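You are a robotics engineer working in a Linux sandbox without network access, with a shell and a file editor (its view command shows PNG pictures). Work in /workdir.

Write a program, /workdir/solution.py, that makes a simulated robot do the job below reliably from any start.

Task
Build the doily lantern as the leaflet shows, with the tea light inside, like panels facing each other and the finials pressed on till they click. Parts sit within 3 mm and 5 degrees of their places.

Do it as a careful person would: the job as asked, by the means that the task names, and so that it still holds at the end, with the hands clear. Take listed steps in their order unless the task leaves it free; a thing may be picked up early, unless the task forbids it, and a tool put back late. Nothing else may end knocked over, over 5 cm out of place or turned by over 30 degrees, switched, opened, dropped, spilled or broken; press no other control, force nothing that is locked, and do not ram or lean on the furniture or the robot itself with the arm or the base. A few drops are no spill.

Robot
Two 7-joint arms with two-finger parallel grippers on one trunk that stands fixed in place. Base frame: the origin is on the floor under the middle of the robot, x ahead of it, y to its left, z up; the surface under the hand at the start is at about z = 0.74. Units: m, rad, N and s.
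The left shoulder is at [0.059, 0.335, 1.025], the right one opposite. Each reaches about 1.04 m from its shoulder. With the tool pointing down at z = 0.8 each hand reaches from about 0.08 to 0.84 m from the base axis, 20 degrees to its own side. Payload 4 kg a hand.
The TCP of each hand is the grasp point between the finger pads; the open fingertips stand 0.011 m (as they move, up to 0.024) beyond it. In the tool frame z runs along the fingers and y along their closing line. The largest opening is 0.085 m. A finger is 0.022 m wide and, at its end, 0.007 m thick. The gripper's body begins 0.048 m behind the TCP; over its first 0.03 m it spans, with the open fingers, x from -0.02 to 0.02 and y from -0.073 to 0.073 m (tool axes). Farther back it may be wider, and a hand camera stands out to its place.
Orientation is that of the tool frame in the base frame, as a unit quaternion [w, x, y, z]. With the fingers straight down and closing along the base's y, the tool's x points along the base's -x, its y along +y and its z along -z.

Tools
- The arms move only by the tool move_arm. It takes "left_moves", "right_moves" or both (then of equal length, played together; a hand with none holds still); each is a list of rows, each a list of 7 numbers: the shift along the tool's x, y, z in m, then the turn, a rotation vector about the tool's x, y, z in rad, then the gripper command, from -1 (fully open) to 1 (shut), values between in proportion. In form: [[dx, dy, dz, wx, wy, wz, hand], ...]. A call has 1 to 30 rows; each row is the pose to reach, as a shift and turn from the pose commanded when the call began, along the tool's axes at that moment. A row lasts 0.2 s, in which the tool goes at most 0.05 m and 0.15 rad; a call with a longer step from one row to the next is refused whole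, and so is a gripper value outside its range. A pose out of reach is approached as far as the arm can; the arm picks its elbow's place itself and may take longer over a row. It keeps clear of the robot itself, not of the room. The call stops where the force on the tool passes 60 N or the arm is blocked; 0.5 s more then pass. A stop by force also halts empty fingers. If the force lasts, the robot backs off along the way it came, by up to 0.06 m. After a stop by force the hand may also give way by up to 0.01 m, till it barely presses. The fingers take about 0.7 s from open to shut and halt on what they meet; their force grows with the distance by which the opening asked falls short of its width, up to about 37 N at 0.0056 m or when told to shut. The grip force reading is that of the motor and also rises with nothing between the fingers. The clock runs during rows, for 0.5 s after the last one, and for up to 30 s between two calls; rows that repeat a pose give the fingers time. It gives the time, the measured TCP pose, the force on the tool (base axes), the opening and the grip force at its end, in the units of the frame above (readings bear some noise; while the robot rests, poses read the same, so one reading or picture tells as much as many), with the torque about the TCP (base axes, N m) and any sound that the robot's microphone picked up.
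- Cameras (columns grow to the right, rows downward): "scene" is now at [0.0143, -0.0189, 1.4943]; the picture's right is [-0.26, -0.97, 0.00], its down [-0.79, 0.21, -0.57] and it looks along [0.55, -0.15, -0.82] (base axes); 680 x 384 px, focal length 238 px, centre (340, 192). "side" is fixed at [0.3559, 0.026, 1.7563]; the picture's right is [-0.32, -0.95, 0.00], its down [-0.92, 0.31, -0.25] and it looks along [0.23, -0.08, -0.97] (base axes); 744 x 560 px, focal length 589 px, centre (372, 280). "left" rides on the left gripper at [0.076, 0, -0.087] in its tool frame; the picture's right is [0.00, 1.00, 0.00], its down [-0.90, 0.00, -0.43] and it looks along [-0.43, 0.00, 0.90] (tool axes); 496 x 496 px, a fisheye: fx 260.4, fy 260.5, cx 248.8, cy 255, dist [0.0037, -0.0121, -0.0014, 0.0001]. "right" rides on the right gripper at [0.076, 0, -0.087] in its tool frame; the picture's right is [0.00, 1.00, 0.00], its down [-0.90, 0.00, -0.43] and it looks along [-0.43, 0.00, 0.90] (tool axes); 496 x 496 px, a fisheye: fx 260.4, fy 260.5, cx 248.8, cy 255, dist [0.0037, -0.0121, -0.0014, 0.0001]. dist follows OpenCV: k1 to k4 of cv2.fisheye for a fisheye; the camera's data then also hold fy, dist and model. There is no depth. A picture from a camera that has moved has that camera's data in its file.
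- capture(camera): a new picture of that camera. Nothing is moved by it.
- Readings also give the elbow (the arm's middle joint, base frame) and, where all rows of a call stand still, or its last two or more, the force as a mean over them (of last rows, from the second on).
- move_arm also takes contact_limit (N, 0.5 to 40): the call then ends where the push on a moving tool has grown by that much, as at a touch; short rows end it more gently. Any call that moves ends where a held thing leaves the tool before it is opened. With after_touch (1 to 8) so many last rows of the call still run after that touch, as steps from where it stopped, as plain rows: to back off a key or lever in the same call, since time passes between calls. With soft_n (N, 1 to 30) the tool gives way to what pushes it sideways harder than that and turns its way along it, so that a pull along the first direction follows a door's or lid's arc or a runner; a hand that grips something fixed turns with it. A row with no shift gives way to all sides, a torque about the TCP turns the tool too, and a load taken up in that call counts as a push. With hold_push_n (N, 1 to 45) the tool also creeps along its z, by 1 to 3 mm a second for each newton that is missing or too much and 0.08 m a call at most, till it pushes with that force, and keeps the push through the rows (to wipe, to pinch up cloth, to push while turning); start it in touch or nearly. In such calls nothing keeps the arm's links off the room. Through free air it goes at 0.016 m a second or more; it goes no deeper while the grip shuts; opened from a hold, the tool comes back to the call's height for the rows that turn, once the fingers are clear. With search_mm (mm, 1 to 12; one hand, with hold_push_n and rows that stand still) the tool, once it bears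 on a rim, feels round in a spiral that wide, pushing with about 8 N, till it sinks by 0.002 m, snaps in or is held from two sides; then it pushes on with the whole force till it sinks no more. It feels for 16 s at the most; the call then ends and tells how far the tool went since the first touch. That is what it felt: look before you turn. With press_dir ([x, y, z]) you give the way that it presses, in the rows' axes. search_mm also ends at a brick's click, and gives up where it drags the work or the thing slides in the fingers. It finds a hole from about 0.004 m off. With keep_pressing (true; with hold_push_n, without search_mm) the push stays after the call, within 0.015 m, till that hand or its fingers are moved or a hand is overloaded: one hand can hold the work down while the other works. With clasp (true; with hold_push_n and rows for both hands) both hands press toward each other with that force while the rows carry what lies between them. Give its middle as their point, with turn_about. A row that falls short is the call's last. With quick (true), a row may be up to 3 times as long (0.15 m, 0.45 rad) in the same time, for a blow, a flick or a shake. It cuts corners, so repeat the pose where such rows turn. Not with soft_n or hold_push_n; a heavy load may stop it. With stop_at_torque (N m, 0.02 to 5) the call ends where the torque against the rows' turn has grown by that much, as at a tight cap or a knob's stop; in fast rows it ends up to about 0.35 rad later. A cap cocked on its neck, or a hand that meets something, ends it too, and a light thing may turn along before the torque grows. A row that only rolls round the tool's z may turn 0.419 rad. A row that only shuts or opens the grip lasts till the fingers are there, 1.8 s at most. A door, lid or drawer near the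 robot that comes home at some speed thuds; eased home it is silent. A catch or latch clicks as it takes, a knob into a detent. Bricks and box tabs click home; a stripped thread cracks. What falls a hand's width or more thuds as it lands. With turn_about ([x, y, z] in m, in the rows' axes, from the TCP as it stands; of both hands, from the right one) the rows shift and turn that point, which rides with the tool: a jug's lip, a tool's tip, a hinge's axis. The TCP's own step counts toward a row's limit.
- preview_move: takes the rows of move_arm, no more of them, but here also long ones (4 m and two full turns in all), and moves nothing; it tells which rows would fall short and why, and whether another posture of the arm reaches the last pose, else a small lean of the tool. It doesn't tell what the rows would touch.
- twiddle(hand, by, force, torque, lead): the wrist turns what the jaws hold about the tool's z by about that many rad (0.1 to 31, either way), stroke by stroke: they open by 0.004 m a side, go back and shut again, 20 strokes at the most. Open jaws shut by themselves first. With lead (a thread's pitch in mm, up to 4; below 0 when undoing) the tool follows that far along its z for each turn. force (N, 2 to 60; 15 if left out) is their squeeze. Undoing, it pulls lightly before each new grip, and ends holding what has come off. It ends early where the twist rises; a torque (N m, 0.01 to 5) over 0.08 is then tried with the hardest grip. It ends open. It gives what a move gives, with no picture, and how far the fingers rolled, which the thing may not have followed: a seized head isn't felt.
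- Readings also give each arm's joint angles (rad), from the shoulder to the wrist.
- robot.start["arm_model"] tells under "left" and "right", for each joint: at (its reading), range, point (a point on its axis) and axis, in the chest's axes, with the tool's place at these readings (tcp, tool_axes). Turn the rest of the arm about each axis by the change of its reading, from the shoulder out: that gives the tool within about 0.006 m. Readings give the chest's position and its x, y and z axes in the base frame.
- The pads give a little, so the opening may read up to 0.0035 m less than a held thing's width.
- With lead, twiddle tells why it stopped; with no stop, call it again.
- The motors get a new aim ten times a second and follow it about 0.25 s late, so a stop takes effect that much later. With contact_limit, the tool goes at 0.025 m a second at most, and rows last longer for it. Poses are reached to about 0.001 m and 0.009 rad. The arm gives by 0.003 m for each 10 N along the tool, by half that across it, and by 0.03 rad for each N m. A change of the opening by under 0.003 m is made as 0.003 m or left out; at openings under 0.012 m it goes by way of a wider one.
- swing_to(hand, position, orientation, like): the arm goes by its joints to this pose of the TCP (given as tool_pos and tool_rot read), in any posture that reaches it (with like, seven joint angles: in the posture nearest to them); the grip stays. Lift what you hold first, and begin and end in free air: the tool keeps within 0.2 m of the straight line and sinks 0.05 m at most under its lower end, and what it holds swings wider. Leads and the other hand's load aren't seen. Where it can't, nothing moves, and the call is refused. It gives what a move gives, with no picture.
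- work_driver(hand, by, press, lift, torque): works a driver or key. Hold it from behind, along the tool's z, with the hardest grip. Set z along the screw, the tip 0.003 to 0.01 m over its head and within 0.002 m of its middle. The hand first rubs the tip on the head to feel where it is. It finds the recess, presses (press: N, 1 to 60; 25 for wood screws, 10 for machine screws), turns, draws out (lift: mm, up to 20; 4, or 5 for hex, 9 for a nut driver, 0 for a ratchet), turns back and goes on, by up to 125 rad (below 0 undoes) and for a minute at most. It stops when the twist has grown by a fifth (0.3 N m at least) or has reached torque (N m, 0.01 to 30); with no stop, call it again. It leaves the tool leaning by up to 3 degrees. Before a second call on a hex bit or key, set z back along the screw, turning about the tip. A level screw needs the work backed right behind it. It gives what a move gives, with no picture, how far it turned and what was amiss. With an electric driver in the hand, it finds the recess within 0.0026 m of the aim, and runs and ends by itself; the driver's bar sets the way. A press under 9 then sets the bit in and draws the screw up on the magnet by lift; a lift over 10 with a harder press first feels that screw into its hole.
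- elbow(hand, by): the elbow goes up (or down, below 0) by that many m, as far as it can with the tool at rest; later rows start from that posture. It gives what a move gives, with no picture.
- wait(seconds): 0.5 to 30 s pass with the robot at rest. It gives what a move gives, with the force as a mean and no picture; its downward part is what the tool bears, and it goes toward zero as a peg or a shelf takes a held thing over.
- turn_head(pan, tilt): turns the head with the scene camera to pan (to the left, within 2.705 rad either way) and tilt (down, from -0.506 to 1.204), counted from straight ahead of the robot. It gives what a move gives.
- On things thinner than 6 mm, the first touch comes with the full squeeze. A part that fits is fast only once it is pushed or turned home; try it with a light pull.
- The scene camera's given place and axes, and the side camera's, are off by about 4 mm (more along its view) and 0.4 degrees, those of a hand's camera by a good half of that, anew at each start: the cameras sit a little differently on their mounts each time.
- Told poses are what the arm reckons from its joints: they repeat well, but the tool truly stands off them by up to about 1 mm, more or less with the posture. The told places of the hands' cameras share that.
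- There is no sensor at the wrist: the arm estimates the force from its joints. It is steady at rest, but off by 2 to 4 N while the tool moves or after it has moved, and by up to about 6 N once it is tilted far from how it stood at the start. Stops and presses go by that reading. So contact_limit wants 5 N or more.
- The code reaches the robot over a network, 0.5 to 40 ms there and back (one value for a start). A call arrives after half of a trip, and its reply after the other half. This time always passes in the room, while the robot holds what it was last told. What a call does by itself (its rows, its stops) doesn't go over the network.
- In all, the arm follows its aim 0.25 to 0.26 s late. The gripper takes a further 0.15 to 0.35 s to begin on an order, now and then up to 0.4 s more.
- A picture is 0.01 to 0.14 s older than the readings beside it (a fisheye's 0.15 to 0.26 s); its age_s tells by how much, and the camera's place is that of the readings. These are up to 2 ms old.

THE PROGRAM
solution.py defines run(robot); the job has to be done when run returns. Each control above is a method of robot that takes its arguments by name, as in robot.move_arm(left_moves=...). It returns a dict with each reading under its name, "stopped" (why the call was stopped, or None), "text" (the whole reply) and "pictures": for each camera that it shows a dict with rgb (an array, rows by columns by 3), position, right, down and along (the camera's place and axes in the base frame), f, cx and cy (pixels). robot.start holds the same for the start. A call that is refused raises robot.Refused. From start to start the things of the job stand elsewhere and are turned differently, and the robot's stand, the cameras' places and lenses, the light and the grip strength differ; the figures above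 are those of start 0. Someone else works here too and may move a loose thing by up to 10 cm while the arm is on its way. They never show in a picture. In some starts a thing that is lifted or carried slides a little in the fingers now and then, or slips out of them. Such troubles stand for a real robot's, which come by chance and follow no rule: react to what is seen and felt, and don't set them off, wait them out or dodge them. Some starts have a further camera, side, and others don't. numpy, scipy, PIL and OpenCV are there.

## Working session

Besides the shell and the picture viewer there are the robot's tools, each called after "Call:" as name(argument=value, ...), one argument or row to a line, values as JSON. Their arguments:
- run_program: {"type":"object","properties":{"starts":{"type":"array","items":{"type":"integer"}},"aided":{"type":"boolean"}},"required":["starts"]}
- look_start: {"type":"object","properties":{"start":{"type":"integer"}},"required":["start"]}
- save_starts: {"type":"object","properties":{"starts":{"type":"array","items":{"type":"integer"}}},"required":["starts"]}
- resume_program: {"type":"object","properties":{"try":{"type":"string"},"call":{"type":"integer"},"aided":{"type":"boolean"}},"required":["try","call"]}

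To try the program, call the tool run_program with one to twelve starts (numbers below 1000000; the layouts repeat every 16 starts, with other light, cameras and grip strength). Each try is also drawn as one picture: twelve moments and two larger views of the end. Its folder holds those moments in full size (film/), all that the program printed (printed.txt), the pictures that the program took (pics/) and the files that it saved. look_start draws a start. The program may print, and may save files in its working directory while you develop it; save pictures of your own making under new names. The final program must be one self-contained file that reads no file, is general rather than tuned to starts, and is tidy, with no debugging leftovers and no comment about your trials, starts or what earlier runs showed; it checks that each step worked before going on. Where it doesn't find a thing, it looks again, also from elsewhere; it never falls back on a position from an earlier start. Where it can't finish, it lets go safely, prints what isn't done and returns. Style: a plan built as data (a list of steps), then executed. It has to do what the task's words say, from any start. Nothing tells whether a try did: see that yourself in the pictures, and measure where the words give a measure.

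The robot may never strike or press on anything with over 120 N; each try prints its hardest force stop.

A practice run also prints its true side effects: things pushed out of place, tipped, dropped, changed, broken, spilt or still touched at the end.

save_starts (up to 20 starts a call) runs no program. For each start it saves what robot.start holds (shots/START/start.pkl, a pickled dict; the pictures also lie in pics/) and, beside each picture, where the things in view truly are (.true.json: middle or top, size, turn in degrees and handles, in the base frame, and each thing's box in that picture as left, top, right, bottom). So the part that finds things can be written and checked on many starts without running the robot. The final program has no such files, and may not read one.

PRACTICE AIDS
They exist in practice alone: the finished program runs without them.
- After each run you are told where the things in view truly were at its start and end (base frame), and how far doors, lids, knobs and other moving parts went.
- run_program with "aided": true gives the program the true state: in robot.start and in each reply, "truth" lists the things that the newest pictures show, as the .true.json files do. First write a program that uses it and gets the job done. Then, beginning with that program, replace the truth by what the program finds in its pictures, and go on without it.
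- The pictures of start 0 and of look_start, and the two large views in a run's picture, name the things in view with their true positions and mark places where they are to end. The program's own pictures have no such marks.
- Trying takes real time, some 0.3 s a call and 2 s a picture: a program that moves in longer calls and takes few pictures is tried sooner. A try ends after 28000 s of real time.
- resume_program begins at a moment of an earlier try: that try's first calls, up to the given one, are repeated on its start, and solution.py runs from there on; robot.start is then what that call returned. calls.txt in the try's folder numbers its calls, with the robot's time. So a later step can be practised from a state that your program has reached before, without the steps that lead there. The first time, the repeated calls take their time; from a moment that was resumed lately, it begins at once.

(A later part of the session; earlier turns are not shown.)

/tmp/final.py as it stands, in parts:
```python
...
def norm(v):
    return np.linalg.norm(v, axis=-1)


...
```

View /workdir/runs/034_start62/film.png

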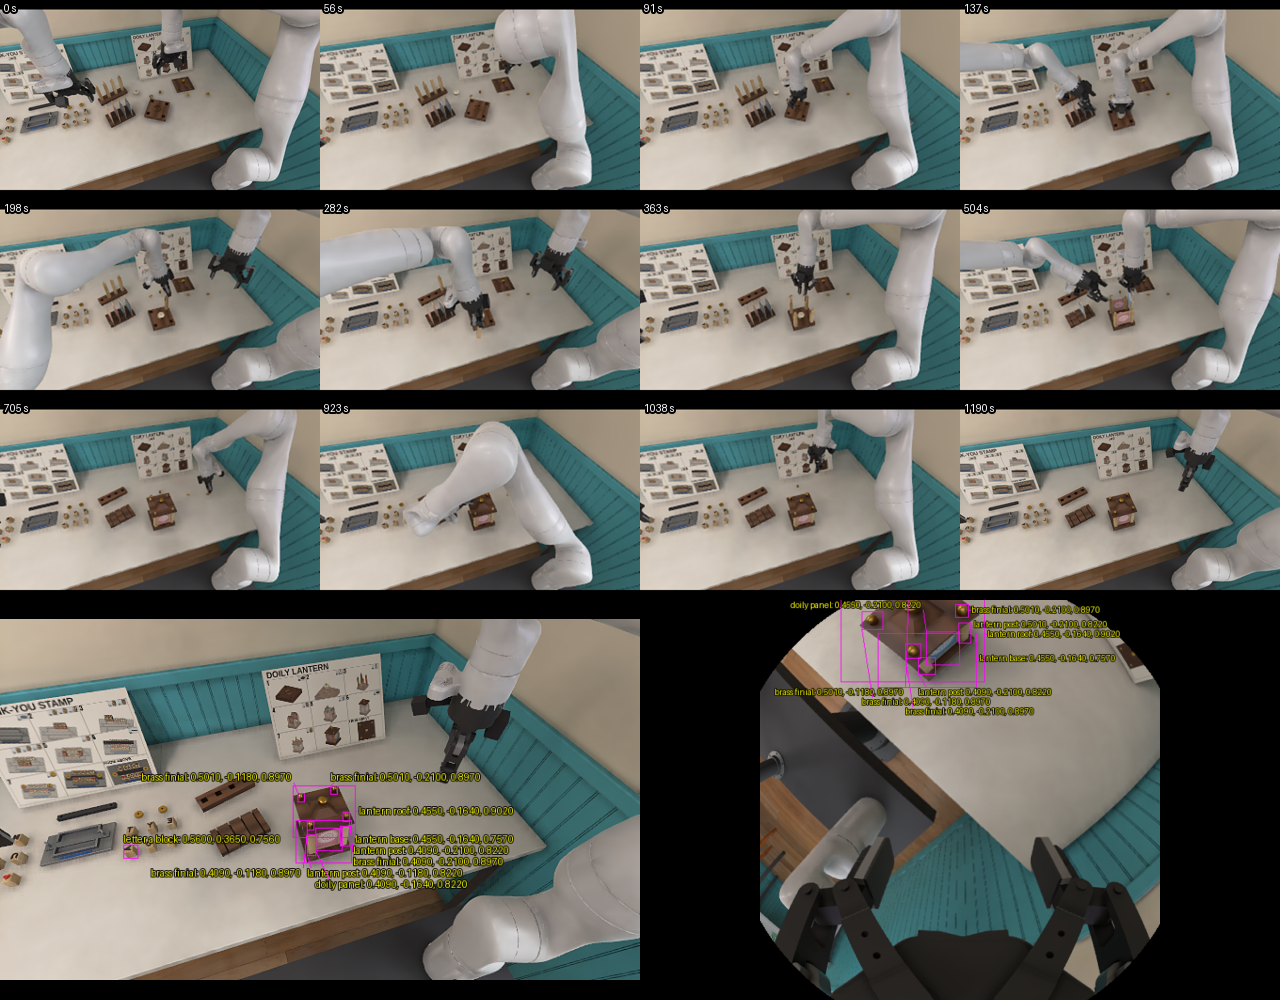

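```bash
cd /workdir; cat > /tmp/chk.py <<'E'
import glob, json, re, numpy as np, cv2
from PIL import Image, ImageDraw
starts={
60:[[0.511,0.206],[0.551,0.141],[0.531,0.174],[0.571,0.109]],
61:[[0.467,0.232],[0.512,0.171],[0.49,0.201],[0.535,0.14]],
62:[[0.528,0.112],[0.55,0.039],[0.539,0.075],[0.561,0.003]],
63:[[0.521,0.318],[0.562,0.254],[0.542,0.286],[0.582,0.222]],
64:[[0.564,0.157],[0.555,0.082],[0.56,0.119],[0.55,0.044]],
65:[[0.541,0.177],[0.531,0.102],[0.536,0.14],[0.527,0.064]]}
def proj(c,P):
    d=np.array(P)-np.array(c['position'])
    x,y,z=d@np.array(c['right']),d@np.array(c['down']),d@np.array(c['along'])
    if z<=0.02: return None
    r=np.hypot(x,y); th=np.arctan2(r,z)
    if 'dist' in c and c['dist']:
        k=c['dist']; t=th*(1+k[0]*th**2+k[1]*th**4+k[2]*th**6+k[3]*th**8)
        return np.array([c['cx']+c['f']*t*x/r,c['cy']+c.get('fy',c['f'])*t*y/r])
    return np.array([c['cx']+c['f']*x/z,c['cy']+c['f']*y/z])
sheet=Image.new('RGB',(3*420,2*420))
for n,(s,ps) in enumerate(starts.items()):
    best=None
    ps=np.array(ps); mid=np.r_[ps.mean(0),0.80]
    ax=ps[0]-ps[3]; ax/=np.linalg.norm(ax)
    for f in sorted(glob.glob(f'runs/034_start{s}/pics/*.json'))[:50]:
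        c=json.load(open(f))
        if 'position' not in c: continue
        q=[proj(c,[*p,0.80]) for p in ps]
        if any(v is None for v in q): continue
        q=np.array(q)
        if q.min()<60 or q[:,0].max()>440 or q[:,1].max()>330: continue
        v=mid-np.array(c['position']); d=np.linalg.norm(v); v/=d
        sc=min(abs(v[:2]@ax),.45)/d
        if best is None or sc>best[0]: best=(sc,f,c,q)
    sc,f,c,q=best
    im=Image.open(f[:-5]+'.png').convert('RGB'); m=q.mean(0); h=max(70,np.ptp(q,axis=0).max()*1.0)
    box=(int(m[0]-h),int(m[1]-h),int(m[0]+h),int(m[1]+h))
    cr=im.crop(box).resize((420,420),Image.LANCZOS); D=ImageDraw.Draw(cr); k=420/(box[2]-box[0])
    for i,p in enumerate(ps):
        u=proj(c,[*p,0.853]); D.text(((u[0]-box[0])*k,(u[1]-box[1])*k),str(i),fill=(0,255,0),font_size=20)
    D.text((4,4),str(s),fill=(255,255,0),font_size=20)
    sheet.paste(cr,(n%3*420,n//3*420))
sheet.save('/tmp/racks.png')
E
OMP_NUM_THREADS=1 python /tmp/chk.py
```

```text
(no output)
```

View /tmp/racks.png

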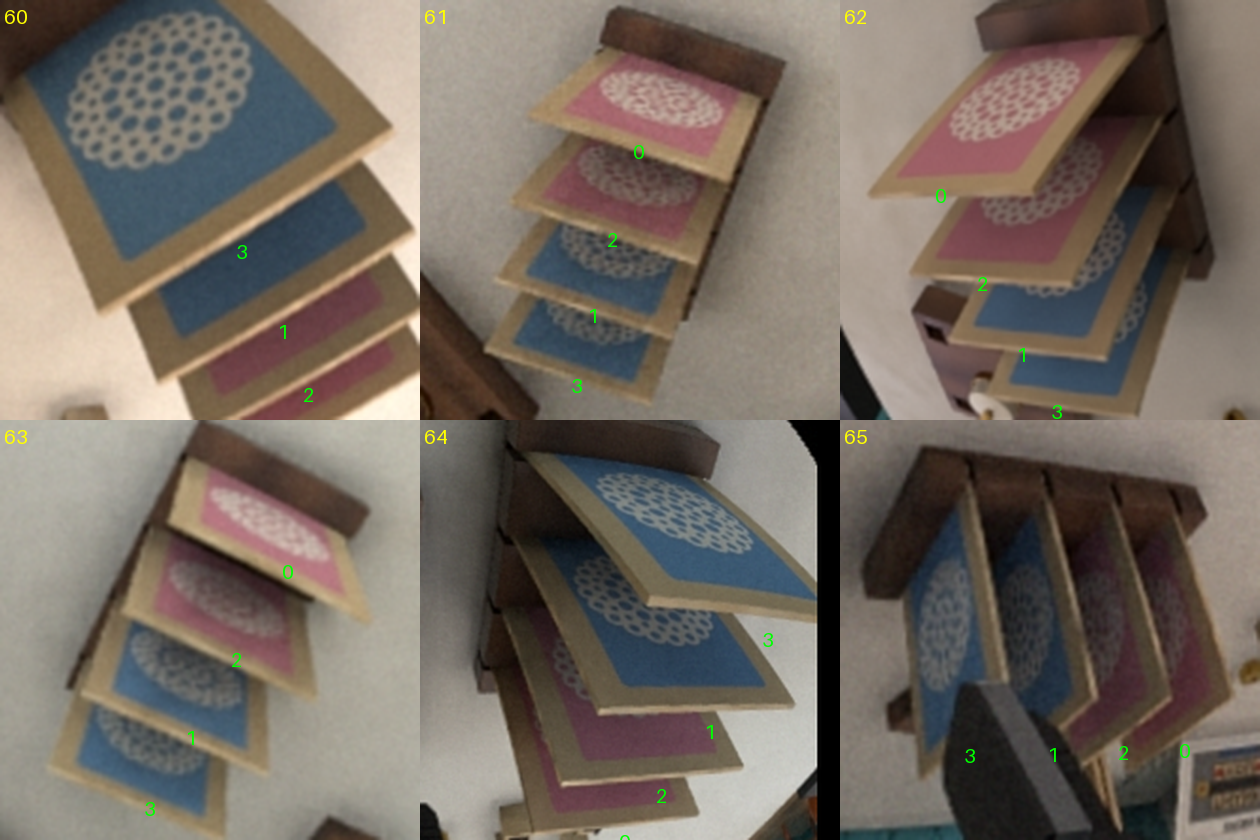

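```bash
cd /workdir; for d in runs/033_start5* runs/034_start6*; do echo "== $d $(cmp -s $d/solution.py solution.py && echo same-file)"; cut -c1-220 $d/printed.txt; done; echo; grep -nEi 'truth|pickle|open\(|imwrite|\.save\(|debug|trial|start ?[0-9]|runs/|TODO|log\(' solution.py | head; grep -nE '^(import|from) ' solution.py; grep -n 'PLAN' solution.py; sed -n '/^PLAN/,/^]/p' solution.py; python -m py_compile solution.py && echo compiles; rm -rf __pycache__
```

```text
== runs/033_start54 same-file
The lantern is built.
== runs/033_start55 same-file
Trying again, because the base slipped out of the fingers.
Trying again, because the post slipped out of the fingers.
Trying again, because the roof slipped out of the fingers.
Trying again, because the finial is not where it was.
The lantern is built.
== runs/033_start56 same-file
Trying again, because the tea light slipped out of the fingers.
Trying again, because the finial slipped out of the fingers.
Trying again, because the finial slipped out of the fingers.
The lantern is built.
== runs/033_start57 same-file
Trying again, because the finial is not where it was.
Trying again, because the finial slipped out of the fingers.
Trying again, because the finial slipped out of the fingers.
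The lantern is built.
== runs/033_start58 same-file
Trying again, because the pink panel does not sit in its place.
Trying again, because the finial slipped out of the fingers.
Trying again, because the finial was not found again.
Trying again, because the finial was not found again.
Trying again, because the finial was not found again.
Trying again, because the finial was not found again.
Trying again, because the finial was not found again.
Trying again, because the finial was not found again.
Trying again, because the finial was not found again.
Trying again, because the finial was not found again.
Trying again, because the finial was not found again.
Trying again, because the finial was not found again.
Stopped, because the finial was not found again. Not done: press on a finial; take the hands away
== runs/033_start59 same-file
Trying again, because the roof is not where it was.
The lantern is built.
== runs/034_start60 same-file
The lantern is built.
== runs/034_start61 same-file
The lantern is built.
== runs/034_start62 same-file
Trying again, because the roof slipped out of the fingers.
Trying again, because the finial slipped out of the fingers.
Trying again, because the finial slipped out of the fingers.
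Trying again, because the finial is not where it was.
The lantern is built.
== runs/034_start63 same-file
Trying again, because the finial is not where it was.
The lantern is built.
== runs/034_start64 same-file
The lantern is built.
== runs/034_start65 same-file
The lantern is built.

393:        u, w, light = np.log(g / r), np.log(b / g), np.maximum(r, b)
408:        light = np.log(self.image.mean(2) + .1)
7:import contextlib
8:import functools
9:import itertools
11:import cv2
12:import numpy as np
13:from scipy import ndimage
14:from scipy.linalg import block_diag
15:from scipy.spatial import ConvexHull, cKDTree
16:from scipy.spatial.transform import Rotation
5:What was moved or dropped on the way is looked for again. The steps of the job are listed in PLAN, at the end.
2392:PLAN = [('find the parts', Builder.survey),
2408:    for k, (_, action, *arguments) in enumerate(PLAN):
2413:            print(f'Stopped, because {trouble}. Not done:', '; '.join(step[0] for step in PLAN[k:]))
PLAN = [('find the parts', Builder.survey),
        ('choose where to build', Builder.choose_site),
        ('make room for the base', Builder.make_room),
        ('set the base within reach', Builder.site_base),
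        ('make room round the base', Builder.make_room),
        ('put the tea light in the ring', Builder.install, 'tea light', 0),
        *[('stand a post in its socket', Builder.install, 'post', k) for k in (1, 2, 0, 3)],
        *[('slide in a pink panel', Builder.install, 'pink panel', k) for k in (1, 3)],
        *[('slide in a blue panel', Builder.install, 'blue panel', k) for k in (0, 2)],
        ('lay the roof on the pins', Builder.install, 'roof', 0),
        *[('press on a finial', Builder.cap, k) for k in (1, 2, 0, 3)],
        ('take the hands away', Builder.finish)]


def run(robot):
    builder = Builder(robot)
    for k, (_, action, *arguments) in enumerate(PLAN):
        try:
            builder.perform(action, arguments)
        except Exception as trouble:
            builder.give_up()
            print(f'Stopped, because {trouble}. Not done:', '; '.join(step[0] for step in PLAN[k:]))
            return
    print('The lantern is built.')
compiles
```

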